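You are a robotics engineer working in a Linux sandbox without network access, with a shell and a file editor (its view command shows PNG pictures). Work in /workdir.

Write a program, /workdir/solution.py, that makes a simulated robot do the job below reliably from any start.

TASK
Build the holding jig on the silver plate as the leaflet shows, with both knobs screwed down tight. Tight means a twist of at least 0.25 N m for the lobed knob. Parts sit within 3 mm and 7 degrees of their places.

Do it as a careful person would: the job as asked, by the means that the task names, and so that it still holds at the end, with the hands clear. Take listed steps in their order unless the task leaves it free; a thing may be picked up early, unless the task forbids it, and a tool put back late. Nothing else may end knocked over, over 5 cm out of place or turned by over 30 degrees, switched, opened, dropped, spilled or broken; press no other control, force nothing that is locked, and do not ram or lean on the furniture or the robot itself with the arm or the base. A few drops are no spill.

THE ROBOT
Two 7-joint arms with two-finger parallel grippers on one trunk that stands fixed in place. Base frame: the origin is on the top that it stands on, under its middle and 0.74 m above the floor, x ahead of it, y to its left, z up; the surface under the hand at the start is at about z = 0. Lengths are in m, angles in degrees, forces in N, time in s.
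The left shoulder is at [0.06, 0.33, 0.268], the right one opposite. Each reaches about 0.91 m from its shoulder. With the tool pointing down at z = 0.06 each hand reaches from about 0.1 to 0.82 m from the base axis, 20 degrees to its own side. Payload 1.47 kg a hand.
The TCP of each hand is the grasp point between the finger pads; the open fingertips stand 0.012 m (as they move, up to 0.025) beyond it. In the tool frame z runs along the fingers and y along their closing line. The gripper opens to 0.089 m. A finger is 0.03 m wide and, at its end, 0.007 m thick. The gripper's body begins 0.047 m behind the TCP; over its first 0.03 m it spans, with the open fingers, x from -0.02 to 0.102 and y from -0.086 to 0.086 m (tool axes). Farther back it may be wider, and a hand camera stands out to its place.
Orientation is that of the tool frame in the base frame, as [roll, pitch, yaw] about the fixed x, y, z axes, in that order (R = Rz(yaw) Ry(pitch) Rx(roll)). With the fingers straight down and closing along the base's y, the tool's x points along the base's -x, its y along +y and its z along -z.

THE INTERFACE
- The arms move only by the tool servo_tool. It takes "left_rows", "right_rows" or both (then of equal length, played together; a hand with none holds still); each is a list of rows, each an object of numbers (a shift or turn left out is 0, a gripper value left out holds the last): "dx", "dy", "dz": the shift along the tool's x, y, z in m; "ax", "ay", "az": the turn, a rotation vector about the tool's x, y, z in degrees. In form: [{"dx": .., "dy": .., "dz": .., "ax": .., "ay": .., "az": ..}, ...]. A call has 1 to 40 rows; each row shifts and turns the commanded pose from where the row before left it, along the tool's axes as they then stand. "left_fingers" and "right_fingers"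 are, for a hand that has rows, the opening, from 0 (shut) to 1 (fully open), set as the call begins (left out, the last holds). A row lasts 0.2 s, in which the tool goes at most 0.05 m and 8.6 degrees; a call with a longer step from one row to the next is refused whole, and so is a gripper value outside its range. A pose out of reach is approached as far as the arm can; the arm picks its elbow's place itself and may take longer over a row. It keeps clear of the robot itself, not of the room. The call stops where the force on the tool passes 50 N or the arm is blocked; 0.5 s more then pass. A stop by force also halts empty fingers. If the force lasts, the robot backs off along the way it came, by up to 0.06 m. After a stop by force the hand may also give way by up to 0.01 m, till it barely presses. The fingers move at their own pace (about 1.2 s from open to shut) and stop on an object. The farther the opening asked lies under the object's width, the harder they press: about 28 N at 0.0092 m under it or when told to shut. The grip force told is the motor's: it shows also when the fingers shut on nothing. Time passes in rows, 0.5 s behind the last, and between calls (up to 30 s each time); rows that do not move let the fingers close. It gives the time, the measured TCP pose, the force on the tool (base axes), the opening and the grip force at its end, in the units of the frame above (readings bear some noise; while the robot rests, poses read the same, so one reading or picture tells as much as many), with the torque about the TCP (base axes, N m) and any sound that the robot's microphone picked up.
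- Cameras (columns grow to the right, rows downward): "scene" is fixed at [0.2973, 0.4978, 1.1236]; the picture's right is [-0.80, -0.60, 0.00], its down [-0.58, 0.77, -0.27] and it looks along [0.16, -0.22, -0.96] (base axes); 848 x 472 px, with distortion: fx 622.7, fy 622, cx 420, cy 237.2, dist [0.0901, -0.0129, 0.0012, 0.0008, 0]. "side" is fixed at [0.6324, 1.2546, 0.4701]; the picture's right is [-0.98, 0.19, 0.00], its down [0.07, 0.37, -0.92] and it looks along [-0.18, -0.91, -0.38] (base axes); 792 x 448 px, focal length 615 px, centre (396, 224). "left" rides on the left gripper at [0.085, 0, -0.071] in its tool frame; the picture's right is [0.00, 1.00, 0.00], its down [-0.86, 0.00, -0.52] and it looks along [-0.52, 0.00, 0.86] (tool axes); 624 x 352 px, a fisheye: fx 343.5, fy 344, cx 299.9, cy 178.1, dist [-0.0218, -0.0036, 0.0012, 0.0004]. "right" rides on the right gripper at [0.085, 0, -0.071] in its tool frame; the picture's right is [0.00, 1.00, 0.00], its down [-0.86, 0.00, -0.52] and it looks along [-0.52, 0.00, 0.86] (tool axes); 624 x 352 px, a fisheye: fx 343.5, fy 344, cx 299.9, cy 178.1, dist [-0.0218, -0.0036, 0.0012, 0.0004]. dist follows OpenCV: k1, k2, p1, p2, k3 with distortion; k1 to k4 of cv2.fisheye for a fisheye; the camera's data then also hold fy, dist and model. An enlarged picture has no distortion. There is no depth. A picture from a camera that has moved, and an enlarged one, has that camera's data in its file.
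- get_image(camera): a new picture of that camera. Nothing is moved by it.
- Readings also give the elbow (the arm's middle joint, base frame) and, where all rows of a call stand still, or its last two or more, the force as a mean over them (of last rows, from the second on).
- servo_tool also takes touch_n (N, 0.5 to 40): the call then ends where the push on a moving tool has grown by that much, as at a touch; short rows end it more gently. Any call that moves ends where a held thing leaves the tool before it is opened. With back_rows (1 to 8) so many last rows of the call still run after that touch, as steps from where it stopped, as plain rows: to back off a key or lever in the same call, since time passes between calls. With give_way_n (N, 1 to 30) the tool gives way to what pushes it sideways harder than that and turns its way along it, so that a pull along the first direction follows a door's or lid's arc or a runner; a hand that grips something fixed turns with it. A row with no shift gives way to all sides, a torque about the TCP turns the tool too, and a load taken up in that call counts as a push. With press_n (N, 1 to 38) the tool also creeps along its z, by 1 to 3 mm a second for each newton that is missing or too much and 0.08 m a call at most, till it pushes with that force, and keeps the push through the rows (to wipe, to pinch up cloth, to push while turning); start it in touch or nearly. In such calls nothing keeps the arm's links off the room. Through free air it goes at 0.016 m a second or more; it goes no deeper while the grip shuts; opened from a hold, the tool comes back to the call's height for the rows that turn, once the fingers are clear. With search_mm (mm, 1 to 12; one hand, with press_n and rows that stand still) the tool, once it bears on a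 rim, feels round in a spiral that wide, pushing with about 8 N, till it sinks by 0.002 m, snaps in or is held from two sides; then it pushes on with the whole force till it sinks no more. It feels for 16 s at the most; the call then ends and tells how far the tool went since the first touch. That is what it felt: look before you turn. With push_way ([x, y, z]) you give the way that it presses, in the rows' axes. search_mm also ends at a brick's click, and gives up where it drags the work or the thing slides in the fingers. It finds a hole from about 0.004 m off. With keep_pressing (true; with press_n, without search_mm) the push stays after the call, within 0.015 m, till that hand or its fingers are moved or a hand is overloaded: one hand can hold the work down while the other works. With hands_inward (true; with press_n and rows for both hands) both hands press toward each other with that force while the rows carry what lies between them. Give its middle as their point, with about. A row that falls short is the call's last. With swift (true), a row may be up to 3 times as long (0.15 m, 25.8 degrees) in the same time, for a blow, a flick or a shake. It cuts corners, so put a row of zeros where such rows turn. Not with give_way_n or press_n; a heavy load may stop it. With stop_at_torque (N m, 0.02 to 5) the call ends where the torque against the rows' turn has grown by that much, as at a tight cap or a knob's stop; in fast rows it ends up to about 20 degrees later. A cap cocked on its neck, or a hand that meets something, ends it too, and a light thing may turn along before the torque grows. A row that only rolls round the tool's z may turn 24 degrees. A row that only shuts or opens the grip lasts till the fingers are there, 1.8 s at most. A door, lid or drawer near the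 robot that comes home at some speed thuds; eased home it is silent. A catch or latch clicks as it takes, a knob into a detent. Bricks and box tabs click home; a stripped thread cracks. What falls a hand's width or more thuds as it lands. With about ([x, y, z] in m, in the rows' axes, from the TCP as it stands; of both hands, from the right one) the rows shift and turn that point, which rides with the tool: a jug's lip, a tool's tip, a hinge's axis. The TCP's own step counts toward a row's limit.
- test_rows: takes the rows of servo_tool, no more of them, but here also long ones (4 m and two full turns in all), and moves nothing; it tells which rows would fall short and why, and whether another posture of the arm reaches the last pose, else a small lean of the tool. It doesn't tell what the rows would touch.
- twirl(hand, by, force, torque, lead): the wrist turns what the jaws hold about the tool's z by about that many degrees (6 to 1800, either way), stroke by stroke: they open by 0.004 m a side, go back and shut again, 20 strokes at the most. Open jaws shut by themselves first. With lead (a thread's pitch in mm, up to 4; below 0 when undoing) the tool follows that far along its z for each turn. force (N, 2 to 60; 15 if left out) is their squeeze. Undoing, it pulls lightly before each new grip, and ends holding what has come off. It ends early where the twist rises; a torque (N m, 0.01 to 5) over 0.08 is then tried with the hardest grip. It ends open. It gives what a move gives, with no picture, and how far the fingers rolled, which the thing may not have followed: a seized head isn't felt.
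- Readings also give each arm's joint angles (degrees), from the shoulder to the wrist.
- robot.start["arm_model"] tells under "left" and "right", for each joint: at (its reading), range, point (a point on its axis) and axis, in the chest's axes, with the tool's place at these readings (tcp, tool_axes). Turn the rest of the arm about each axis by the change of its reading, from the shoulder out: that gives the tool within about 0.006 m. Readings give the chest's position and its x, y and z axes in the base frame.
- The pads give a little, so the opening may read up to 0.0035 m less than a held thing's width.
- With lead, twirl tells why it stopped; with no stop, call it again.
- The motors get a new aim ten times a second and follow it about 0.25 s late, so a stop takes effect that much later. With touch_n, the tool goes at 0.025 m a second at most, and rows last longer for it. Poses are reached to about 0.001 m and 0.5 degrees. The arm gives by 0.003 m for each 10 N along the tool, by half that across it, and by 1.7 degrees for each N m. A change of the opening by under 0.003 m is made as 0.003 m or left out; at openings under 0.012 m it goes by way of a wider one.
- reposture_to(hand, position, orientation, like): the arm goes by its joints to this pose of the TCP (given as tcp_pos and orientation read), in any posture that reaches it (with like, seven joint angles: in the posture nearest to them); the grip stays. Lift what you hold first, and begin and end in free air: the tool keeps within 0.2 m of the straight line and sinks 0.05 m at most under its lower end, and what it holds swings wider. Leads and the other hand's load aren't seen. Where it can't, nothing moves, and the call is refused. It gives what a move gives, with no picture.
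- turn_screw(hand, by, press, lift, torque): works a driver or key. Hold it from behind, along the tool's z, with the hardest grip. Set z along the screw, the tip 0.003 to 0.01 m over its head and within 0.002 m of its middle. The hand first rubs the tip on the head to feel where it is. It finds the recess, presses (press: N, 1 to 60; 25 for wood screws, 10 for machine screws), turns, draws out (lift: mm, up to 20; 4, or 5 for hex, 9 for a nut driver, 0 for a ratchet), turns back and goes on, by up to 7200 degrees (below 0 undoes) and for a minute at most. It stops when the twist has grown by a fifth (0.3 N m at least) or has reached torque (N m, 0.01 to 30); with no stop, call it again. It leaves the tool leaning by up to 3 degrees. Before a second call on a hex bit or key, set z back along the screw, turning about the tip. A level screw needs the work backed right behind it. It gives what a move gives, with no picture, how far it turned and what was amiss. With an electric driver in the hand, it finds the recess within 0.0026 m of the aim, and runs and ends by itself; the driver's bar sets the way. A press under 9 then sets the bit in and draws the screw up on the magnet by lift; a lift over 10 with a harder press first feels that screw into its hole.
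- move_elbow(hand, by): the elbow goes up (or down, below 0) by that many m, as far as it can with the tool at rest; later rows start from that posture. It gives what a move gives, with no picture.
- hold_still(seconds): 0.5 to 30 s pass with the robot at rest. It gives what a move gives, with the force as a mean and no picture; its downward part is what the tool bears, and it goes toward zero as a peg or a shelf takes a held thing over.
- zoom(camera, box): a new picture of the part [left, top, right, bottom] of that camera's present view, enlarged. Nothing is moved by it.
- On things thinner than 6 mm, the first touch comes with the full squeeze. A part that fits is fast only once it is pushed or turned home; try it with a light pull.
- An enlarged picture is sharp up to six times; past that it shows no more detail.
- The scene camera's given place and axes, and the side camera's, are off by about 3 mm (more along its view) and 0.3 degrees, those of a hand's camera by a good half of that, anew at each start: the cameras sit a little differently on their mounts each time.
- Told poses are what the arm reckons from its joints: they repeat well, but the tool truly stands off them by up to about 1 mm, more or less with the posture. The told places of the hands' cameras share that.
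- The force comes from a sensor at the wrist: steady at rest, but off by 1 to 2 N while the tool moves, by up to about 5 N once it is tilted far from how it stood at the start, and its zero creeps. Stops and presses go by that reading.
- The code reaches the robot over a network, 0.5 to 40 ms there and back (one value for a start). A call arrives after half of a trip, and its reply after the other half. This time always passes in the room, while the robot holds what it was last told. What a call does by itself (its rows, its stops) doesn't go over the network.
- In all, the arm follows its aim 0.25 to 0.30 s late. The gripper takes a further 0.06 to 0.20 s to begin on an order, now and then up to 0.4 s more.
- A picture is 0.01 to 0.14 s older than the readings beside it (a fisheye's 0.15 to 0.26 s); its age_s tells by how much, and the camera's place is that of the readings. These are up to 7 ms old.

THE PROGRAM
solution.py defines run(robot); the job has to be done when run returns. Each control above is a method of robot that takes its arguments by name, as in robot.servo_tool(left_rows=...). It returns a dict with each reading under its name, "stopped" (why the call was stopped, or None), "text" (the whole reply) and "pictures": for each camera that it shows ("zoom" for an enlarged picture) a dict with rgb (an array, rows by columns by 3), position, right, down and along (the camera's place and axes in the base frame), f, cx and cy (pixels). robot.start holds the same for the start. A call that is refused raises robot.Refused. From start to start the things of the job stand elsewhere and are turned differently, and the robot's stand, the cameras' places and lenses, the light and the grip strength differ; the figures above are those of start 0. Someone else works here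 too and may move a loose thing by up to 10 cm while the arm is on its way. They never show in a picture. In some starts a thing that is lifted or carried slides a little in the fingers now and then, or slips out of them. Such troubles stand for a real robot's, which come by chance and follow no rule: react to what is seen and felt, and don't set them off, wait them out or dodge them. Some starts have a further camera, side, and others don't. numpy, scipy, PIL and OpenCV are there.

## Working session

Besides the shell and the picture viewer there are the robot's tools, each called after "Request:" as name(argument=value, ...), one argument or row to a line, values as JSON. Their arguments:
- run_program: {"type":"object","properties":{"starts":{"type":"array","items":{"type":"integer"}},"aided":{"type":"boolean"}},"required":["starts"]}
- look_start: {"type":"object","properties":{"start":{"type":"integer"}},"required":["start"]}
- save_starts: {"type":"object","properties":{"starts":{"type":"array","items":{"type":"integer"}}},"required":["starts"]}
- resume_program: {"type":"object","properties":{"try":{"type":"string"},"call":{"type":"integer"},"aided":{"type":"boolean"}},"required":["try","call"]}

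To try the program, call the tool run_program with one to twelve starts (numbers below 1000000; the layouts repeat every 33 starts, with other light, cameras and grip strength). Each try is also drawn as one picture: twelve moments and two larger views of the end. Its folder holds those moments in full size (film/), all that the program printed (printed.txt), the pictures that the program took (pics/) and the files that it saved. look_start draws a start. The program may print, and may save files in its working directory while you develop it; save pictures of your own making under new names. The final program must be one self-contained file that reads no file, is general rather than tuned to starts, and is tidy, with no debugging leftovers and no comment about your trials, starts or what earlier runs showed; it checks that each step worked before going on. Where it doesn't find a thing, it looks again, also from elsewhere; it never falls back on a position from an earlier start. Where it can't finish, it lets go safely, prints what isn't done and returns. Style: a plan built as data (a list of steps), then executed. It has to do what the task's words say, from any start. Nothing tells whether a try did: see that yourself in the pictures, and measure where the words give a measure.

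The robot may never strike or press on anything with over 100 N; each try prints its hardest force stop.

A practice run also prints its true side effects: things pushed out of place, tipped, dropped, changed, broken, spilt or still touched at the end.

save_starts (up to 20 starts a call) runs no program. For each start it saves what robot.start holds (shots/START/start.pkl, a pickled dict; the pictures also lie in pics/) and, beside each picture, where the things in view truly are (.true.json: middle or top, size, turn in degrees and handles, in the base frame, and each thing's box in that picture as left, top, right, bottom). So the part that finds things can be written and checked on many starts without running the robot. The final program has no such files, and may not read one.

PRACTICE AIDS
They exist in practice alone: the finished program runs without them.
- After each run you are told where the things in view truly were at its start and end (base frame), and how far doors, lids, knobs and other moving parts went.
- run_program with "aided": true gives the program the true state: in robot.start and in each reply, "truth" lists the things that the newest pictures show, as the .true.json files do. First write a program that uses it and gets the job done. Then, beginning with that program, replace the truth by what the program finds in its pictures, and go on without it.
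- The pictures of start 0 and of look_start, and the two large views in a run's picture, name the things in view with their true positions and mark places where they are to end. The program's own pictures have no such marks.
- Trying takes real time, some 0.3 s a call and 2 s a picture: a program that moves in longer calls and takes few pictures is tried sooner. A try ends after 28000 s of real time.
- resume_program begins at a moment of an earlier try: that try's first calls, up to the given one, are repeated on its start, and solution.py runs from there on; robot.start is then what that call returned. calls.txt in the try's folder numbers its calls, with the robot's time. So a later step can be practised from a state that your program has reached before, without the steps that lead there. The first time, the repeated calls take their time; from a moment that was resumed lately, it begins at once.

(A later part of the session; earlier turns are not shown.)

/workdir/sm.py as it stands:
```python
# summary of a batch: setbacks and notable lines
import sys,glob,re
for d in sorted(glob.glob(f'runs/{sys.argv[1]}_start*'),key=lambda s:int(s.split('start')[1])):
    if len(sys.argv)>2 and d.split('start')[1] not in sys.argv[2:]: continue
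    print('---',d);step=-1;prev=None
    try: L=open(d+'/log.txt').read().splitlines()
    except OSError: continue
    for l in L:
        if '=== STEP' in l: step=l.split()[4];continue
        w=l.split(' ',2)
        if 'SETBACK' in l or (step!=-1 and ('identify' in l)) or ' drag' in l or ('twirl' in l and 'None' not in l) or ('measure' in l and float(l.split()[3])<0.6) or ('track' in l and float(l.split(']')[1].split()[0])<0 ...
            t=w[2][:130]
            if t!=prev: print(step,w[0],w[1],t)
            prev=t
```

```bash
cd /workdir && cat src/c_vision.py src/d_layout.py
```

```text
# ---------------------------------------------------------------------------------------------
# Pictures, and fitting models to them
# ---------------------------------------------------------------------------------------------

class Camera:
    """Where a camera stands (x right, y down, z along its view) and how its lens draws."""

    def __init__(self, picture, pose=None):
        if pose is None:
            axes = np.column_stack([picture[key] for key in ("right", "down", "along")])
            pose = shift(*picture["position"])
            pose[:3, :3] = Rotation.from_matrix(axes).as_matrix()
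        self.pose = pose
        self.picture = picture
        self.focal = np.array([picture["f"], picture.get("fy", picture["f"])], float)
        self.middle = np.array([picture["cx"], picture["cy"]], float)
        self.size = np.array(picture["rgb"].shape[1::-1])

    @property
    def eye(self):
        return self.pose[:3, 3]

    def project(self, points):
        local = (np.asarray(points) - self.eye) @ self.pose[:3, :3]
        lens = self.picture.get("model")
        if lens == "fisheye":
            off_axis = np.hypot(local[..., 0], local[..., 1]) + 1e-12
            angle = np.arctan2(off_axis, local[..., 2])
            bent = angle * np.polyval([*self.picture["dist"][::-1], 1], np.minimum(angle, 1.3) ** 2)
            return local[..., :2] * (bent / off_axis)[..., None] * self.focal + self.middle
        flat = local[..., :2] / np.maximum(local[..., 2:], 1e-3)
        if lens is not None:
            k1, k2, p1, p2, k3 = self.picture["dist"]
            x, y = flat[..., 0], flat[..., 1]
            r2 = np.minimum(x * x + y * y, 2.0)
            gain = 1 + r2 * (k1 + r2 * (k2 + r2 * k3))
            flat = np.stack([x * gain + 2 * p1 * x * y + p2 * (r2 + 2 * x * x),
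                             y * gain + p1 * (r2 + 2 * y * y) + 2 * p2 * x * y], axis=-1)
        return flat * self.focal + self.middle

    def shows(self, pixels, border=2):
        return np.all((pixels > border) & (pixels < self.size - border), axis=-1)

    def pixels_per_metre(self, point):
        return self.focal[0] / np.linalg.norm(point - self.eye)


def sample(image, pixels):
    """Image values at pixel places (a grid of them), zero outside."""
    grid = (pixels - 0.5).astype(np.float32)
    return cv2.remap(image, grid[..., 0], grid[..., 1], cv2.INTER_LINEAR)


def ramp(values, low, high):
    return np.clip((values - low) / (high - low), 0.0, 1.0)


def blueness(rgb):
    return ramp((rgb[..., 2] - rgb[..., 0]) / (rgb[..., 2] + rgb[..., 0] + 12), 0.10, 0.26)


DIRECTIONS = 8
COLOUR_MAPS = {"blue": DIRECTIONS, "black": DIRECTIONS + 2, "pale": DIRECTIONS + 4}


class View(Camera):
    """A picture, with the things that were in front of the camera when it was taken."""

    def __init__(self, picture, pose=None, screens=()):
        super().__init__(picture, pose)
        self.screens = list(screens)
        self.rgb = picture["rgb"].astype(np.float32)
        self.level = max(float(np.percentile(self.rgb.mean(2), 70)), 30.0)
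        self.tone = np.log(self.rgb / self.level + 0.2)

    @cached_property
    def half_maps(self):
        return self.maps(0.5)

    def maps(self, scale):
        """Shrunken maps of edges by direction, then of each colour and its absence."""
        def shrunk(image):
            return cv2.resize(image, None, fx=scale, fy=scale, interpolation=cv2.INTER_AREA)

        tone, rgb = cv2.GaussianBlur(shrunk(self.tone), (0, 0), 0.6), shrunk(self.rgb)
        gx, gy = (cv2.Sobel(tone, cv2.CV_32F, *order, scale=0.125) for order in ((1, 0), (0, 1)))
        strength = np.sqrt(np.mean(gx * gx + gy * gy, axis=2)) + 1e-6
        layers = []
        for angle in np.arange(DIRECTIONS) * np.pi / DIRECTIONS:
            across = np.sqrt(np.mean((gx * np.cos(angle) + gy * np.sin(angle)) ** 2, axis=2))
            edge = (across / strength) ** 6 * strength / (strength + 0.05)
            layers.append(cv2.GaussianBlur(edge.astype(np.float32), (0, 0), 0.7))
        blue = blueness(rgb)
        black = ramp(rgb.mean(2) / self.level, 0.62, 0.42) * (1 - blue)
        pale = 1 - np.maximum(blue, black)
        return np.array(layers + [blue, 1 - blue, black, 1 - black, pale, 1 - pale], np.float32)


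@dataclass
class Edges:
    """The edge points of a model that a view shows."""
    index: np.ndarray
    points: np.ndarray
    pixels: np.ndarray
    normals: np.ndarray
    outline: np.ndarray
    weights: np.ndarray


def visible_edges(model, pose, view, screens=(), every=1):
    eye = carry(inverse(pose), view.eye)
    rays = eye - model.points
    left, right = (np.einsum("ij,ij->i", rays, n) > 0 for n in (model.left, model.right))
    index = np.flatnonzero((left != right) | (left & (model.is_crease | model.is_rim)))[::every]
    points = carry(pose, model.points[index])
    index = index[view.shows(view.project(points), 4) & ((points[:, 2] > 1.5 * MM) | model.small)]
    starts = model.points[index] + 2 * MM * unit(rays[index]) * model.is_rim[index, None]
    index = index[~model.hides(starts, rays[index], owner=model.owner[index])]
    for screen in (*view.screens, *screens) if len(index) else ():
        index = index[~screen.hides(carry(pose, model.points[index]), view.eye)]
    local = model.points[index]
    outward = unit(np.cross(model.tangents[index], rays[index]))
    outward *= np.where(np.einsum("ij,ij->i", outward, model.left[index] + model.right[index]) < 0,
                        -1.0, 1.0)[:, None]
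    beside = local + 1.2 * MM * outward
    outline = (left != right)[index] & ~model.hides(beside, eye - beside, first=-1.0)
    points = carry(pose, local)
    pixels = view.project(points)
    along = unit(view.project(carry(pose, local + 0.1 * MM * model.tangents[index])) - pixels)
    normals = along[:, ::-1] * (1, -1)
    normals *= np.where(np.sum(normals * (view.project(carry(pose, beside)) - pixels), 1) < 0,
                        -1.0, 1.0)[:, None]
    foreshortened = np.linalg.norm(np.cross(model.tangents[index], unit(rays[index])), axis=1)
    weights = np.where(outline, 1.0, np.where(model.is_rim[index], 0.8, 0.4))
    return Edges(index, points, pixels, normals, outline,
                 weights * model.share[index] * foreshortened)


def template(model, edges, pixels_per_mm):
    """Pixel places, map numbers and weights that say what a model looks like in a view."""
    angle = np.arctan2(edges.normals[:, 1], edges.normals[:, 0])
    places, layers = [edges.pixels], [np.round(angle / np.pi * DIRECTIONS).astype(int) % DIRECTIONS]
    weights = [edges.weights]
    colours = np.array([solid.colour for solid in model.solids] + [""])
    colours = colours[np.minimum(model.owner[edges.index], len(model.solids))]
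    for colour, layer in COLOUR_MAPS.items():
        chosen = edges.outline & (colours == colour)
        sides = ((-1.5, 0), (-4.0, 0), (2.0, 1)) if colour != "pale" else ((-2.0, 0),)
        for reach, absent in sides:
            places.append(edges.pixels[chosen] + edges.normals[chosen] * reach * pixels_per_mm)
            layers.append(np.full(chosen.sum(), layer + absent))
            weights.append(edges.weights[chosen] * (0.5 if absent else 0.25))
    return np.vstack(places), np.concatenate(layers), np.concatenate(weights)


def search(model, views, poses, offsets, screens=(), grain=1.0 * MM, keep=1, every=1):
    """Tries every pose at every offset, and returns the best as (score, pose) pairs."""
    scores = np.zeros((len(poses), len(offsets)))
    totals = np.zeros(len(poses))
    centre = carry(poses[0], model.centre)
    for view in views:
        density = view.pixels_per_metre(centre)
        scale = min(1.0, 1.0 / (density * grain))
        moves = np.round((view.project(centre + offsets) - view.project(centre)) * scale).astype(int)
        moves, back = np.unique(moves, axis=0, return_inverse=True)
        pad = int(np.abs(moves).max() + 5 * MM * density * scale) + 2
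        maps = np.pad(view.maps(scale), ((0, 0), (pad, pad), (pad, pad)))
        _, height, width = maps.shape
        steps = moves[:, 1] * width + moves[:, 0]
        for i, pose in enumerate(poses):
            edges = visible_edges(model, pose, view, screens, every)
            places, layers, weights = template(model, edges, density * MM)
            column, row = (np.floor(places * scale).astype(int) + pad).T
            cells = (layers * height + row) * width + column
            scores[i] += (maps.ravel()[steps[:, None] + cells] @ weights)[back.ravel()]
            totals[i] += weights.sum()
    scores /= totals[:, None] + 8.0 / every
    best = scores.argmax(1)
    order = np.argsort(-scores.max(1))[:keep]
    return [(scores[i, best[i]], shift(*offsets[best[i]]) @ poses[i]) for i in order]


def find_edges(view, edges, reach):
    """For each edge point: how far off (pixels) the picture's edge lies, and how clear it is."""
    if not len(edges.pixels):
        return np.zeros(0), np.zeros(0)
    density = view.pixels_per_metre(edges.points.mean(0))
    step = max(0.5, reach * density / 10)
    offsets = np.arange(-14, 15) * step
    across = edges.pixels[:, None] + offsets[None, :, None] * edges.normals[:, None]
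    along = edges.normals[:, None, ::-1] * (1, -1) * max(1.0, 0.3 * MM * density)
    profile = np.mean([sample(view.rgb, across + k * along) for k in (-1.5, -0.5, 0.5, 1.5)], 0)
    profile = cv2.GaussianBlur(profile, (7, 1), max(0.7, 0.8 / step))
    change = profile[:, 4:] - profile[:, :-4]
    slope = np.linalg.norm(change, axis=2)
    contrast = np.sqrt(np.mean((change / (profile[:, 2:-2] + 0.2 * view.level)) ** 2, axis=2))
    contrast *= view.shows(across[:, 2:-2], 2 + 2 * step)
    before, middle, after = slope[:, :-2], slope[:, 1:-1], slope[:, 2:]
    contrast = contrast[:, 1:-1] * ((middle >= before) & (middle > after))
    offsets = offsets[3:-3]
    best = (np.sqrt(contrast) * np.exp(-0.5 * (offsets / (6 * step)) ** 2)).argmax(1)
    rows = np.arange(len(best))
    a, b, c = before[rows, best], middle[rows, best], after[rows, best]
    fine = np.clip((a - c) / (2 * np.minimum(a - 2 * b + c, -1e-6)), -0.5, 0.5)
    return offsets[best] + fine * step, ramp(contrast[rows, best], 0.04, 0.2)


def freedom(millimetres, degrees, frame=np.eye(4)):
    """How firmly a fit is tied to its first guess, from the leeway along a frame's axes."""
    leeway = np.r_[np.multiply(millimetres, MM), np.radians(degrees)]
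    axes = np.kron(np.eye(2), frame[:3, :3])
    return axes @ np.diag(leeway ** -2.0) @ axes.T


def level(millimetres, degrees):
    """Ties for a thing that stands on a level surface."""
    return freedom((millimetres, millimetres, 0.3), (0.05, 0.05, degrees))


def fit(things, views, ties, screens=(), reaches=(2.5, 1.5, 1.0, 0.7, 0.5), guess=None):
    """Moves things, as one rigid body, onto the edges in the views; returns that motion.

    The motion is tied to none at all; its search may begin at a guess.
    """
    pivot = np.mean([thing.centre for thing in things], axis=0)
    state = np.zeros(6)
    if guess is not None:
        state = np.r_[carry(guess, pivot) - pivot, rotation_between(np.eye(4), guess)]
    for reach in reaches:
        rows, misses, weights = [], [], []
        motion = nudge(np.eye(4), pivot, state)
        moved = [Thing(thing.model, motion @ thing.pose) for thing in things]
        for view, thing in product(views, moved):
            others = [other for other in moved if other is not thing]
            edges = visible_edges(thing.model, thing.pose, view, (*screens, *others))
            offsets, clarity = find_edges(view, edges, reach * MM)
            slopes = np.column_stack([
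                np.sum((view.project(edges.points + 1e-5 * axis) - edges.pixels) * edges.normals, 1)
                for axis in np.eye(3)]) / 1e-5
            density = np.linalg.norm(slopes, axis=1)
            slopes /= density[:, None]
            rows.append(np.c_[slopes, np.cross(edges.points - pivot - state[:3], slopes)])
            misses.append(offsets / density)
            weights.append(edges.weights * clarity)
        rows, misses, weights = np.vstack(rows), np.concatenate(misses), np.concatenate(weights)
        weights *= 30 * len(views) / max(weights.sum(), 30 * len(views)) / (0.2 * MM) ** 2
        step = np.zeros(6)
        for _ in range(5):
            robust = weights / (1 + ((misses - rows @ step) / (0.35 * reach * MM)) ** 2) ** 2
            step = np.linalg.solve(rows.T * robust @ rows + ties, rows.T * robust @ misses - ties @ state)
        state += step
    return nudge(np.eye(4), pivot, state)


def agreement(thing, views, screens=(), tolerance=0.45):
    """The share of a thing's edges and colours that the views bear out, from 0 to 1."""
    found = total = 0.0
    for view in views:
        edges = visible_edges(thing.model, thing.pose, view, screens)
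        density = view.pixels_per_metre(thing.centre)
        offsets, clarity = find_edges(view, edges, 2.2 * tolerance * MM)
        close = np.exp(-0.5 * (offsets / max(tolerance * MM * density, 0.7)) ** 2)
        places, layers, weights = template(thing.model, edges, density * MM)
        count = len(offsets)
        cells = np.clip(places[count:] * 0.5, 0, view.size // 2 - 1).astype(int)
        colours = view.half_maps[layers[count:], cells[:, 1], cells[:, 0]]
        found += weights @ np.r_[close * clarity, colours]
        total += weights.sum()
    return found / (total + 8.0)



# ---------------------------------------------------------------------------------------------
# The bench seen from above
# ---------------------------------------------------------------------------------------------

class Grid:
    """Square cells over the space within the left arm's reach."""

    def __init__(self, cell):
        self.cell = cell
        self.origin = np.array([-0.25, -0.5])
        self.shape = (round(1.56 / cell), round(1.44 / cell))

    def points(self, height=0.0):
        rows, columns = np.indices(self.shape) + 0.5
        return np.dstack([columns * self.cell + self.origin[0], rows * self.cell + self.origin[1],
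                          np.broadcast_to(height, self.shape)])

    def cells(self, points):
        return (points[..., :2] - self.origin) / self.cell

    def index(self, points):
        """The numbers of the cells under points, for reading a flattened map."""
        column, row = ((np.clip((points[..., i] - float(self.origin[i])) / self.cell, 0, size - 1))
                       .astype(np.int32) for i, size in enumerate(self.shape[::-1]))
        return row * self.shape[1] + column


def disc(radius):
    return cv2.getStructuringElement(cv2.MORPH_ELLIPSE, (2 * round(radius) + 1,) * 2)


def colour_terms(rgb):
    """Brightness, coolness and greenness, as logarithms."""
    red, green, blue = np.moveaxis(np.log(rgb + 4), -1, 0)
    return np.stack([(red + green + blue) / 3, blue - red, 2 * green - red - blue], axis=-1)


SURFACE_COLOURS = {PLATE: (0.55, 0.40, -0.08), TRAY: (-0.2, 0.40, 0.02), LEAFLET: (0.15, 0.28, -0.06)}
COLOUR_SCATTER = np.array([0.28, 0.11, 0.06])


class Overview:
    """A wide view, redrawn from above with its colours measured against the wooden top."""

    def __init__(self, view):
        self.view = view
        self.contents = []  # the parts that it turned out to show
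        self.grid = Grid(4 * MM)
        terms, shown = self.plan(0.0)
        wood = shown & (terms[..., 1] < np.percentile(terms[shown][:, 1], 15) + 0.12)
        self.wood_colour = np.median(terms[wood], axis=0)
        wood = cv2.morphologyEx(wood.astype(np.uint8), cv2.MORPH_OPEN, disc(2))
        _, labels, sizes, _ = cv2.connectedComponentsWithStats(wood)
        rows, columns = np.nonzero(wood & (sizes[:, cv2.CC_STAT_AREA] > 1500)[labels])
        self.bench = cv2.fillConvexPoly(np.zeros_like(wood), cv2.convexHull(np.c_[columns, rows]), 1)

    def plan(self, height, grid=None):
        pixels = self.view.project((grid or self.grid).points(height))
        hidden = silhouettes(self.view, self.view.screens, 4)
        shown = self.view.shows(pixels) & (sample(hidden, pixels) == 0)
        return colour_terms(sample(self.view.rgb, pixels)), shown

    def find(self, model, count):
        """Likely poses of a large flat thing, from the colour within and around its face."""
        corners = model.solids[0].rings[-1]
        middle = corners.mean(0)
        rim = spread(corners, np.roll(corners, -1, axis=0), 30 * MM)[0] - middle
        inward = -unit(rim) * 12 * MM
        marks = np.vstack([rim + inward, 0.5 * rim, rim - inward]) + middle
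        weights = np.repeat([0.7, 0.3, -1.0], len(rim)) / len(rim)
        levels = np.round(marks[:, 2] / (10 * MM)).astype(int)
        pad, likeness = 100, {}
        for level in set(levels):
            terms, shown = self.plan(level * 10 * MM)
            off = (terms - self.wood_colour - SURFACE_COLOURS[model]) / COLOUR_SCATTER
            alike = np.where(shown, np.exp(-0.25 * np.sum(off ** 2, axis=-1)), 0.3)
            likeness[level] = np.pad(cv2.blur(alike.astype(np.float32), (3, 3)), pad)
        headings = np.arange(0, 360, 4)
        height, width = self.grid.shape
        scores = np.zeros((len(headings), height, width), np.float32)
        for score, heading in zip(scores, headings):
            steps = np.round(carry(turn("z", heading), marks)[:, :2] / self.grid.cell).astype(int) + pad
            for (column, row), level, weight in zip(steps, levels, weights):
                score += np.float32(weight) * likeness[level][row:row + height, column:column + width]
        best, places, poses = scores.max(0) * self.bench, self.grid.points(), []
        for _ in range(count):
            cell = np.unravel_index(best.argmax(), best.shape)
            poses.append(shift(*places[cell]) @ turn("z", headings[scores[:, *cell].argmax()]))
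            best[np.linalg.norm(places - places[cell], axis=-1) < 0.12] = 0
        return poses

    def locate(self, model, count, contents=()):
        """The things of a large flat kind that the view bears out, at most so many."""
        found = []
        for pose in self.find(model, count + 1):
            options = []
            for start in (pose, pose @ turn("z", 180, about=model.centre)):
                group = [Thing(model, start)] + [part.at(start @ part.nest) for part in contents]
                motion = fit(group[:1], [self.view], level(20, 6), reaches=(16, 10, 6, 4, 3))
                scores = [agreement(Thing(thing.model, motion @ thing.pose), [self.view], tolerance=2.5)
                          for thing in group]
                options.append(((scores[0] + np.mean(scores)) / 2, Thing(model, motion @ start)))
            found.append(max(options, key=lambda option: option[0]))
            note("locate", [round(float(f[0]), 2) for f in options])  # DEV
        found.sort(key=lambda option: -option[0])
        return [thing for score, thing in found[:count] if score > 0.38]

    def on_bench(self, points, margin):
        inner = cv2.erode(self.bench, disc(margin / self.grid.cell))
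        return inner.ravel()[self.grid.index(points)] > 0

    def clutter(self, surfaces, known, earlier=None):
        """Places on the bench where something lies that is not among the known things.

        Given an earlier overview from the same camera, only what has come since then counts.
        """
        grid = Grid(2 * MM)
        kinds, heights = np.zeros(grid.shape, np.uint8), np.zeros(grid.shape)
        for kind, surface in enumerate(surfaces, 1):
            face = carry(surface.pose, surface.model.solids[0].rings[-1])
            cv2.fillConvexPoly(kinds, grid.cells(face).astype(np.int32), kind)
            heights[kinds == kind] = face[0, 2]
        places = grid.points(heights)
        pixels = self.view.project(places)
        terms, shown = self.plan(heights, grid)
        shown &= self.on_bench(places, 12 * MM)
        covered = silhouettes(self.view, known, 6)
        for surface in surfaces:
            covered |= markings(self.view, surface)
        odd = oddities(terms, kinds, shown & (sample(covered, pixels) == 0))
        if earlier:
            terms_then, shown_then = earlier.plan(heights, grid)
            shown &= shown_then & (sample(silhouettes(self.view, known, 3), pixels) == 0)
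            change = cv2.blur(terms - terms_then, (3, 3))
            change = np.linalg.norm((change - np.median(change[shown], 0)) / COLOUR_SCATTER, axis=-1)
            vacated = sample(silhouettes(self.view, earlier.contents, 14), pixels) > 0
            odd = np.where(vacated, odd, shown & (change > 0.7))
        odd = cv2.morphologyEx(odd.astype(np.uint8), cv2.MORPH_CLOSE, disc(1))
        odd = cv2.morphologyEx(odd, cv2.MORPH_OPEN, disc(2))
        self.odd = odd; self.shown = shown; self.terms = terms  # DEV
        count, labels = cv2.connectedComponents(cv2.dilate(odd, disc(2)))
        blobs = [places[(labels == label) & (odd > 0)] for label in range(1, count)]
        sites = [np.r_[blob[:, :2].mean(0), np.median(blob[:, 2])]
                 for blob in blobs if 25 <= len(blob) <= 2000]
        return [site + (self.view.eye - site) * (1, 1, 0) * 0.02 / self.view.eye[2] for site in sites]


def oddities(terms, kinds, shown):
    """Which cells differ in colour from the surface of their kind around them."""
    odd = np.zeros(kinds.shape, bool)
    for kind in np.unique(kinds[shown]):
        area = shown & (kinds == kind)
        off = (terms - np.median(terms[area], axis=0)) / COLOUR_SCATTER
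        plain = (area & (np.abs(off).max(-1) < 2)).astype(np.float32)
        usual = cv2.blur(off * plain[..., None], (41, 41)) / (cv2.blur(plain, (41, 41))[..., None] + 1e-6)
        odd |= area & (np.linalg.norm(off - usual, axis=-1) > 1.1)
    return odd


def silhouettes(view, things, margin):
    """A mask of the pixels that things cover, widened by a margin in millimetres."""
    mask = np.zeros(view.size[::-1], np.uint8)
    for thing in things:
        for solid in thing.model.solids:
            corners = carry(thing.pose, solid.corners)
            corners = corners[(corners - view.eye) @ view.pose[:3, 2] > 0.02]
            if len(corners) > 2:
                outline = cv2.convexHull(view.project(corners).astype(np.int32))
                width = 2 * margin * MM * view.pixels_per_metre(corners.mean(0))
                cv2.fillConvexPoly(mask, outline, 1)
                cv2.polylines(mask, [outline], True, 1, int(np.clip(width, 1, 60)))
    return mask


def markings(view, surface):
    """A mask of the pixels near the edges, holes and studs of the plate or a tray."""
    mask = np.zeros(view.size[::-1], np.uint8)
    radius = int(5 * MM * view.pixels_per_metre(surface.centre)) + 1
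    for pixel in view.project(carry(surface.pose, surface.model.points)).astype(int):
        cv2.circle(mask, tuple(map(int, pixel)), radius, 1, -1)
    return mask
```

```bash
cd /workdir && python sm.py 016 45 50 52 49; grep -h twirl runs/016_start*/log.txt | cut -c1-150
```

```text
--- runs/016_start45
9 457 #47 drag True (-2.10 1.40 4.00) (-70.00 0.00 0.00)
9 461 #47 dragged (-0.30 0.60 -0.20) probe holder[792.8 420.6 15.6 y33.2 t110.3]
9 464 #47 SETBACK probe holder the probe holder lies where it cannot be grasped
9 490 #49 identify 2 None 0
9 490 #49 identify 2 probe holder[833.0 420.2 15.4 y33.2 t109.6] 0.82
9 509 #49 drag True (-0.30 0.50 0.00) (-67.61 -18.12 0.00)
9 513 #49 dragged (-0.50 0.70 0.00) probe holder[794.3 409.9 15.4 y33.2 t109.6]
9 516 #49 SETBACK probe holder the probe holder lies where it cannot be grasped
9 542 #51 identify 2 probe holder[807.5 403.5 16.9 y32.8 t108.8] 0.33
9 542 #51 identify 2 probe holder[832.8 420.2 16.0 y33.2 t110.0] 0.83
9 559 #51 drag False (-0.70 1.30 -0.30) (-48.30 12.94 0.00)
9 562 #51 dragged (-0.70 0.90 0.00) probe holder[794.2 430.5 16.0 y33.2 t110.0]
9 565 #51 SETBACK probe holder the probe holder lies where it cannot be grasped
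9 588 #53 identify 2 probe holder[805.5 440.4 15.6 y33.5 t110.0] 0.80
9 600 #54 SETBACK probe holder the move was stopped in row 5 (left hand): the held thing left the tool; the commanded pose is now the measur
9 624 #56 identify 2 probe holder[802.4 439.3 47.8 y89.5 t110.0] 0.29
9 624 #56 identify 2 probe holder[803.8 444.0 15.4 y36.4 t110.2] 0.70
9 632 #57 identify 3 probe holder[802.9 444.2 15.8 y34.1 t110.3] 0.68
9 671 #59 laid probe holder[446.2 644.6 16.7 y30.3 t110.0] 0.22 0.26
9 696 #61 laid probe holder[446.3 644.1 22.8 y30.0 t30.6] 1.25 1.12
18 1153 #93 twirl 910.79 the twist at the wrist rose to the torque asked for 8.33
19 1181 #96 laid lobed knob[445.7 644.1 10.9 y-89.9 t0.0] 0.39 0.18
19 1372 #99 twirl 1800.00 the twist at the wrist rose to the torque asked for 4.65
--- runs/016_start49
1 206 #21 track stop post[130.4 64.6 47.5 y83.1 t0.1] 0.58 (0.94 0.31)
9 457 #46 laid probe holder[428.6 613.5 22.8 y30.3 t30.6] 1.25 4.21
18 947 #76 twirl 1499.46 the twist at the wrist rose to the torque asked for 6.32
19 974 #79 laid lobed knob[429.9 611.9 10.9 y119.7 t0.0] 0.07 0.31
19 1146 #82 SETBACK lobed knob the lobed knob has not come tight
19 1171 #83 twirl 655.16 the twist at the wrist rose to the torque asked for 0.60
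--- runs/016_start50
1 216 #19 track stop post[145.3 40.5 47.4 y75.9 t0.2] 0.55 (2.34 1.80)
9 445 #42 drag False (0.40 -1.00 0.60) (0.00 50.00 0.00)
9 448 #42 dragged (0.50 -1.00 0.40) probe holder[837.8 469.8 17.2 y29.0 t109.9]
9 451 #42 SETBACK probe holder the probe holder lies where it cannot be grasped
9 477 #44 identify 2 probe holder[844.2 465.7 16.2 y49.2 t110.2] 0.83
9 490 #44 drag False (-0.30 -0.80 0.20) (12.94 -48.30 0.00)
9 493 #44 dragged (-0.20 -0.40 0.50) probe holder[854.6 427.0 16.2 y49.2 t110.2]
9 496 #44 SETBACK probe holder the probe holder lies where it cannot be grasped
9 516 #46 identify 2 probe holder[863.3 425.9 15.5 y61.0 t110.2] 0.95
9 541 #48 laid probe holder[399.4 -25.7 16.7 y-29.9 t110.0] 6.15 9.81
9 602 #50 identify 2 probe holder[399.3 -25.7 15.9 y-29.2 t109.9] 0.76
9 621 #51 SETBACK probe holder the move was stopped in row 27 (left hand): the held thing left the tool; the commanded pose is now the measu
9 685 #53 identify 2 probe holder[408.9 -16.7 70.2 y115.0 t39.4] 0.27
9 685 #53 identify 2 probe holder[396.1 -24.4 22.5 y121.0 t30.8] 0.78
18 1161 #84 twirl 1145.08 the twist at the wrist rose to the torque asked for 7.10
19 1187 #87 laid lobed knob[397.9 -28.4 10.8 y-0.1 t0.0] 1.44 0.20
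19 1374 #90 twirl 792.78 the twist at the wrist rose to the torque asked for 8.03
--- runs/016_start52
8 438 #42 laid probe holder[443.6 631.1 22.8 y30.2 t30.6] 2.46 9.07
9 499 #45 drag True (-1.60 -1.00 5.20) (18.12 -67.61 0.00)
9 503 #45 dragged (-0.10 -0.10 0.30) probe holder[814.9 494.4 16.4 y-169.1 t109.9]
9 506 #45 SETBACK probe holder the probe holder lies where it cannot be grasped
9 524 #47 identify 2 None 0
9 524 #47 identify 2 probe holder[808.2 539.4 15.5 y-165.4 t109.5] 0.80
9 538 #47 drag True (-1.40 -1.00 4.90) (18.12 -67.61 0.00)
9 542 #47 dragged (-0.10 -0.10 0.40) probe holder[818.6 500.7 15.5 y-165.4 t109.5]
9 545 #47 SETBACK probe holder the probe holder lies where it cannot be grasped
9 564 #49 identify 2 None 0
9 564 #49 identify 2 probe holder[811.6 542.9 15.0 y-161.2 t109.8] 0.86
9 580 #49 drag True (-1.70 -0.90 5.40) (0.00 -70.00 0.00)
9 584 #49 dragged (-0.30 -0.20 0.40) probe holder[811.6 502.9 15.0 y-161.2 t109.8]
9 587 #49 SETBACK probe holder the probe holder lies where it cannot be grasped
9 607 #51 identify 2 None 0
9 607 #51 identify 2 probe holder[811.8 542.9 15.1 y-159.9 t109.8] 0.87
9 625 #51 drag True (-1.60 -1.20 4.90) (18.12 -67.61 0.00)
9 628 #51 dragged (-0.40 -0.30 0.50) probe holder[822.1 504.3 15.1 y-159.9 t109.8]
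9 632 #51 SETBACK probe holder the probe holder lies where it cannot be grasped
9 650 #53 identify 2 None 0
9 650 #53 identify 2 probe holder[812.9 544.0 15.0 y-159.3 t109.7] 0.87
9 668 #53 drag True (-1.50 -1.30 5.60) (-18.12 -67.61 0.00)
9 671 #53 dragged (-0.30 -0.20 0.70) probe holder[802.5 505.4 15.0 y-159.3 t109.7]
9 675 #53 SETBACK probe holder the probe holder lies where it cannot be grasped
9 694 #55 identify 2 None 0
9 694 #55 identify 2 probe holder[817.5 548.7 16.0 y-163.0 t109.2] 0.80
9 709 #55 drag True (-1.40 -1.20 5.40) (18.12 -67.61 0.00)
9 713 #55 dragged (-0.20 -0.40 0.50) probe holder[827.9 510.0 16.0 y-163.0 t109.2]
9 716 #55 SETBACK probe holder the probe holder lies where it cannot be grasped
9 736 #57 identify 2 None 0
9 736 #57 identify 2 probe holder[818.7 550.4 15.1 y-161.4 t109.8] 0.86
9 754 #57 drag True (-1.30 -1.20 5.30) (18.12 -67.61 0.00)
9 758 #57 dragged (-0.40 -0.40 0.60) probe holder[829.1 511.8 15.1 y-161.4 t109.8]
9 761 #57 SETBACK probe holder the probe holder lies where it cannot be grasped
9 787 #59 identify 2 None 0
9 787 #59 identify 2 probe holder[824.8 525.0 22.6 y-163.4 t31.0] 0.81
9 806 #59 drag True (-1.80 -0.70 5.00) (-18.12 -67.61 0.00)
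9 810 #59 dragged (-0.80 1.70 4.80) probe holder[814.4 486.4 22.6 y-163.4 t31.0]
9 813 #59 SETBACK probe holder the probe holder lies where it cannot be grasped
9 837 #61 identify 2 None 0
9 837 #61 identify 2 probe holder[809.3 461.4 22.3 y-161.8 t31.0] 0.77
9 864 #63 laid probe holder[447.9 632.3 22.8 y149.9 t30.6] 2.02 10.53
9 880 #65 identify 2 probe holder[448.6 631.0 22.7 y150.9 t30.4] 0.78
18 1337 #95 twirl 1248.54 the twist at the wrist rose to the torque asked for 7.83
19 1368 #98 laid lobed knob[446.6 627.8 10.9 y-89.9 t0.0] 0.09 0.23
19 1548 #101 twirl 1800.00 the twist at the wrist rose to the torque asked for 7.25
734 #71 twirl 1800.00 None 3.25
799 #71 twirl 1800.00 None 7.05
824 #71 twirl 1028.67 the twist at the wrist rose to the torque asked for 7.65
953 #77 twirl 1800.00 None 4.38
1025 #77 twirl 1731.87 the twist at the wrist rose to the torque asked for 8.28
790 #73 twirl 1800.00 None 4.14
854 #73 twirl 1800.00 None 8.04
890 #73 twirl 835.43 the twist at the wrist rose to the torque asked for 8.74
1024 #79 twirl 1800.00 None 4.67
1096 #79 twirl 1673.36 the twist at the wrist rose to the torque asked for 7.77
1065 #93 twirl 1800.00 None 3.93
1129 #93 twirl 1800.00 None 7.23
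1153 #93 twirl 910.79 the twist at the wrist rose to the torque asked for 8.33
1283 #99 twirl 1800.00 None 1.85
1346 #99 twirl 1800.00 None 4.35
1372 #99 twirl 1800.00 the twist at the wrist rose to the torque asked for 4.65
992 #85 twirl 1800.00 None 2.52
1055 #85 twirl 1800.00 None 5.22
1081 #85 twirl 1611.35 the twist at the wrist rose to the torque asked for 5.62
1207 #91 twirl 1800.00 None 3.10
1271 #91 twirl 1800.00 None 7.20
1294 #91 twirl 1078.94 the twist at the wrist rose to the torque asked for 7.70
748 #70 twirl 1800.00 None 4.28
813 #70 twirl 1800.00 None 7.28
836 #70 twirl 943.43 the twist at the wrist rose to the torque asked for 7.48
968 #76 twirl 1800.00 None 5.53
1041 #76 twirl 1375.13 the twist at the wrist rose to the torque asked for 9.33
819 #81 twirl 1800.00 None 3.07
884 #81 twirl 1800.00 None 6.07
920 #81 twirl 1183.29 the twist at the wrist rose to the torque asked for 7.47
1042 #87 twirl 1800.00 None 3.03
1106 #87 twirl 1800.00 None 6.23
1142 #87 twirl 1178.41 the twist at the wrist rose to the torque asked for 7.63
860 #76 twirl 1800.00 None 3.32
923 #76 twirl 1800.00 None 6.22
947 #76 twirl 1499.46 the twist at the wrist rose to the torque asked for 6.32
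1078 #82 twirl 1800.00 None 7.07
1143 #82 twirl 1224.74 None 11.57
1171 #83 twirl 655.16 the twist at the wrist rose to the torque asked for 0.60
1075 #84 twirl 1800.00 None 4.30
1138 #84 twirl 1800.00 None 6.80
1161 #84 twirl 1145.08 the twist at the wrist rose to the torque asked for 7.10
1285 #90 twirl 1800.00 None 3.73
1348 #90 twirl 1800.00 None 7.63
1374 #90 twirl 792.78 the twist at the wrist rose to the torque asked for 8.03
1026 #85 twirl 1800.00 None 3.75
1089 #85 twirl 1800.00 None 6.45
1113 #85 twirl 1105.53 the twist at the wrist rose to the torque asked for 6.85
1251 #92 twirl 1800.00 None 5.68
1322 #92 twirl 1297.58 the twist at the wrist rose to the torque asked for 8.78
1238 #95 twirl 1800.00 None 3.53
1302 #95 twirl 1800.00 None 6.83
1337 #95 twirl 1248.54 the twist at the wrist rose to the torque asked for 7.83
1476 #101 twirl 1800.00 None 4.05
1548 #101 twirl 1800.00 the twist at the wrist rose to the torque asked for 7.25
872 #85 twirl 1800.00 None 3.02
936 #85 twirl 1800.00 None 6.02
960 #85 twirl 1160.03 the twist at the wrist rose to the torque asked for 6.12
1090 #91 twirl 1800.00 None 0.85
1162 #91 twirl 1800.00 the twist at the wrist rose to the torque asked for 0.05
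800 #78 twirl 1800.00 None 4.06
863 #78 twirl 1800.00 None 7.16
887 #78 twirl 1007.95 the twist at the wrist rose to the torque asked for 7.56
1019 #84 twirl 1800.00 None 6.04
1092 #84 twirl 1445.90 the twist at the wrist rose to the torque asked for 9.64
```

```bash
cd /workdir && grep -h twirl runs/016_start66/moves.txt runs/016_start49/moves.txt runs/016_start68/moves.txt | cut -c1-700
```

```text
872.0 twirl {'hand': 'left', 'by': 1800.0, 'torque': 0.4, 'lead': 1.25} -> [0.5378, 0.396, 0.1443] F[0.5, -0.1, -0.3] M[0.02, 0.09, -0.01] gap54.8 q[-14, 9, 7, 121, -2, 52, -152] fingers rolled: 1120.0 | strokes: 7
936.0 twirl {'hand': 'left', 'by': 1800.0, 'torque': 0.4, 'lead': 1.25} -> [0.5374, 0.396, 0.1413] F[0.5, 0.1, -0.4] M[0.0, 0.09, -0.02] gap54.8 q[-15, 9, 7, 121, -1, 50, -153] fingers rolled: 900.0 | strokes: 6
959.9 twirl {'hand': 'left', 'by': 1160.03, 'torque': 0.4, 'lead': 1.25} -> [0.5378, 0.3963, 0.1412] F[0.4, 0.0, -0.4] M[0.0, 0.08, -0.01] gap54.8 q[-2, 9, -6, 121, 1, 50, 37] fingers rolled: 46.0 | strokes: 2 | stopped: the twist at the wrist rose to the torque asked for
1090.4 twirl {'hand': 'left', 'by': 1800.0, 'torque': 0.4, 'lead': 1.25} -> [0.3958, 0.2548, 0.1459] F[0.2, 0.3, -0.5] M[-0.04, 0.05, -0.01] gap54.8 q[73, -33, -58, 148, -34, 57, -175] fingers rolled: 1190.0 | strokes: 7
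1161.9 twirl {'hand': 'left', 'by': 1800.0, 'torque': 0.4, 'lead': 1.25} -> [0.3967, 0.2551, 0.1467] F[-0.4, 0.4, -0.8] M[-0.04, -0.04, -0.02] gap55.3 q[54, -22, -41, 148, -20, 52, -115] fingers rolled: 849.0 | strokes: 7 | stopped: the twist at the wrist rose to the torque asked for
859.8 twirl {'hand': 'left', 'by': 1800.0, 'torque': 0.4, 'lead': 1.25} -> [0.538, 0.3959, 0.1448] F[0.2, 0.5, 0.2] M[-0.08, 0.02, 0.0] gap54.9 q[-12, 8, 5, 122, 0, 50, -153] fingers rolled: 1120.0 | strokes: 7
923.4 twirl {'hand': 'left', 'by': 1800.0, 'torque': 0.4, 'lead': 1.25} -> [0.5381, 0.3955, 0.1419] F[0.6, -0.1, 0.3] M[0.01, 0.09, 0.01] gap54.9 q[-14, 9, 6, 121, -1, 51, -153] fingers rolled: 900.0 | strokes: 6
947.2 twirl {'hand': 'left', 'by': 1499.46, 'torque': 0.4, 'lead': 1.25} -> [0.538, 0.3954, 0.1418] F[0.4, 0.0, 0.1] M[0.0, 0.05, 0.01] gap54.9 q[-1, 9, -7, 122, 1, 50, 34] fingers rolled: 30.0 | strokes: 2 | stopped: the twist at the wrist rose to the torque asked for
1078.2 twirl {'hand': 'left', 'by': 1800.0, 'torque': 0.4, 'lead': 1.25} -> [0.3963, 0.2539, 0.1409] F[0.6, -0.4, 0.4] M[0.06, 0.08, 0.01] gap54.9 q[75, -34, -61, 148, -35, 56, -175] fingers rolled: 1190.0 | strokes: 7
1143.1 twirl {'hand': 'left', 'by': 1224.74, 'torque': 0.4, 'lead': 1.25} -> [0.3963, 0.2538, 0.1364] F[0.4, 0.2, 0.3] M[-0.04, 0.07, 0.01] gap54.9 q[76, -33, -62, 148, -35, 56, -175] fingers rolled: 900.0 | strokes: 6
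1171.3 twirl {'hand': 'left', 'by': 655.16, 'torque': 0.4, 'lead': 1.25} -> [0.3961, 0.2531, 0.1396] F[0.3, -0.2, 0.5] M[0.03, 0.04, 0.01] gap54.9 q[25, -17, -12, 150, -5, 47, 97] fingers rolled: 1.0 | strokes: 2 | stopped: the twist at the wrist rose to the torque asked for
799.7 twirl {'hand': 'left', 'by': 1800.0, 'torque': 0.4, 'lead': 1.25} -> [0.5369, 0.3961, 0.1434] F[-0.1, 0.5, 0.4] M[-0.07, -0.03, 0.0] gap54.9 q[-17, 8, 9, 122, -2, 50, -151] fingers rolled: 1120.0 | strokes: 7
863.0 twirl {'hand': 'left', 'by': 1800.0, 'torque': 0.4, 'lead': 1.25} -> [0.5374, 0.3968, 0.1403] F[0.2, 0.2, 0.8] M[-0.02, 0.01, 0.0] gap54.9 q[-15, 9, 7, 122, -1, 50, -152] fingers rolled: 900.0 | strokes: 6
887.0 twirl {'hand': 'left', 'by': 1007.95, 'torque': 0.4, 'lead': 1.25} -> [0.5372, 0.3959, 0.1399] F[-0.4, 0.4, 0.6] M[-0.06, -0.08, 0.0] gap54.9 q[-1, 9, -7, 122, 1, 50, 37] fingers rolled: 46.0 | strokes: 2 | stopped: the twist at the wrist rose to the torque asked for
1018.7 twirl {'hand': 'left', 'by': 1800.0, 'torque': 0.4, 'lead': 1.25} -> [0.3963, 0.2541, 0.1419] F[0.0, 0.4, 0.7] M[-0.06, -0.02, 0.0] gap54.9 q[73, -33, -59, 148, -35, 55, -175] fingers rolled: 1190.0 | strokes: 7
1092.5 twirl {'hand': 'left', 'by': 1445.9, 'torque': 0.4, 'lead': 1.25} -> [0.3965, 0.255, 0.1383] F[0.2, 0.0, 0.3] M[0.0, 0.02, 0.0] gap54.9 q[59, -24, -46, 150, -23, 49, -124] fingers rolled: 850.0 | strokes: 7 | stopped: the twist at the wrist rose to the torque asked for
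```

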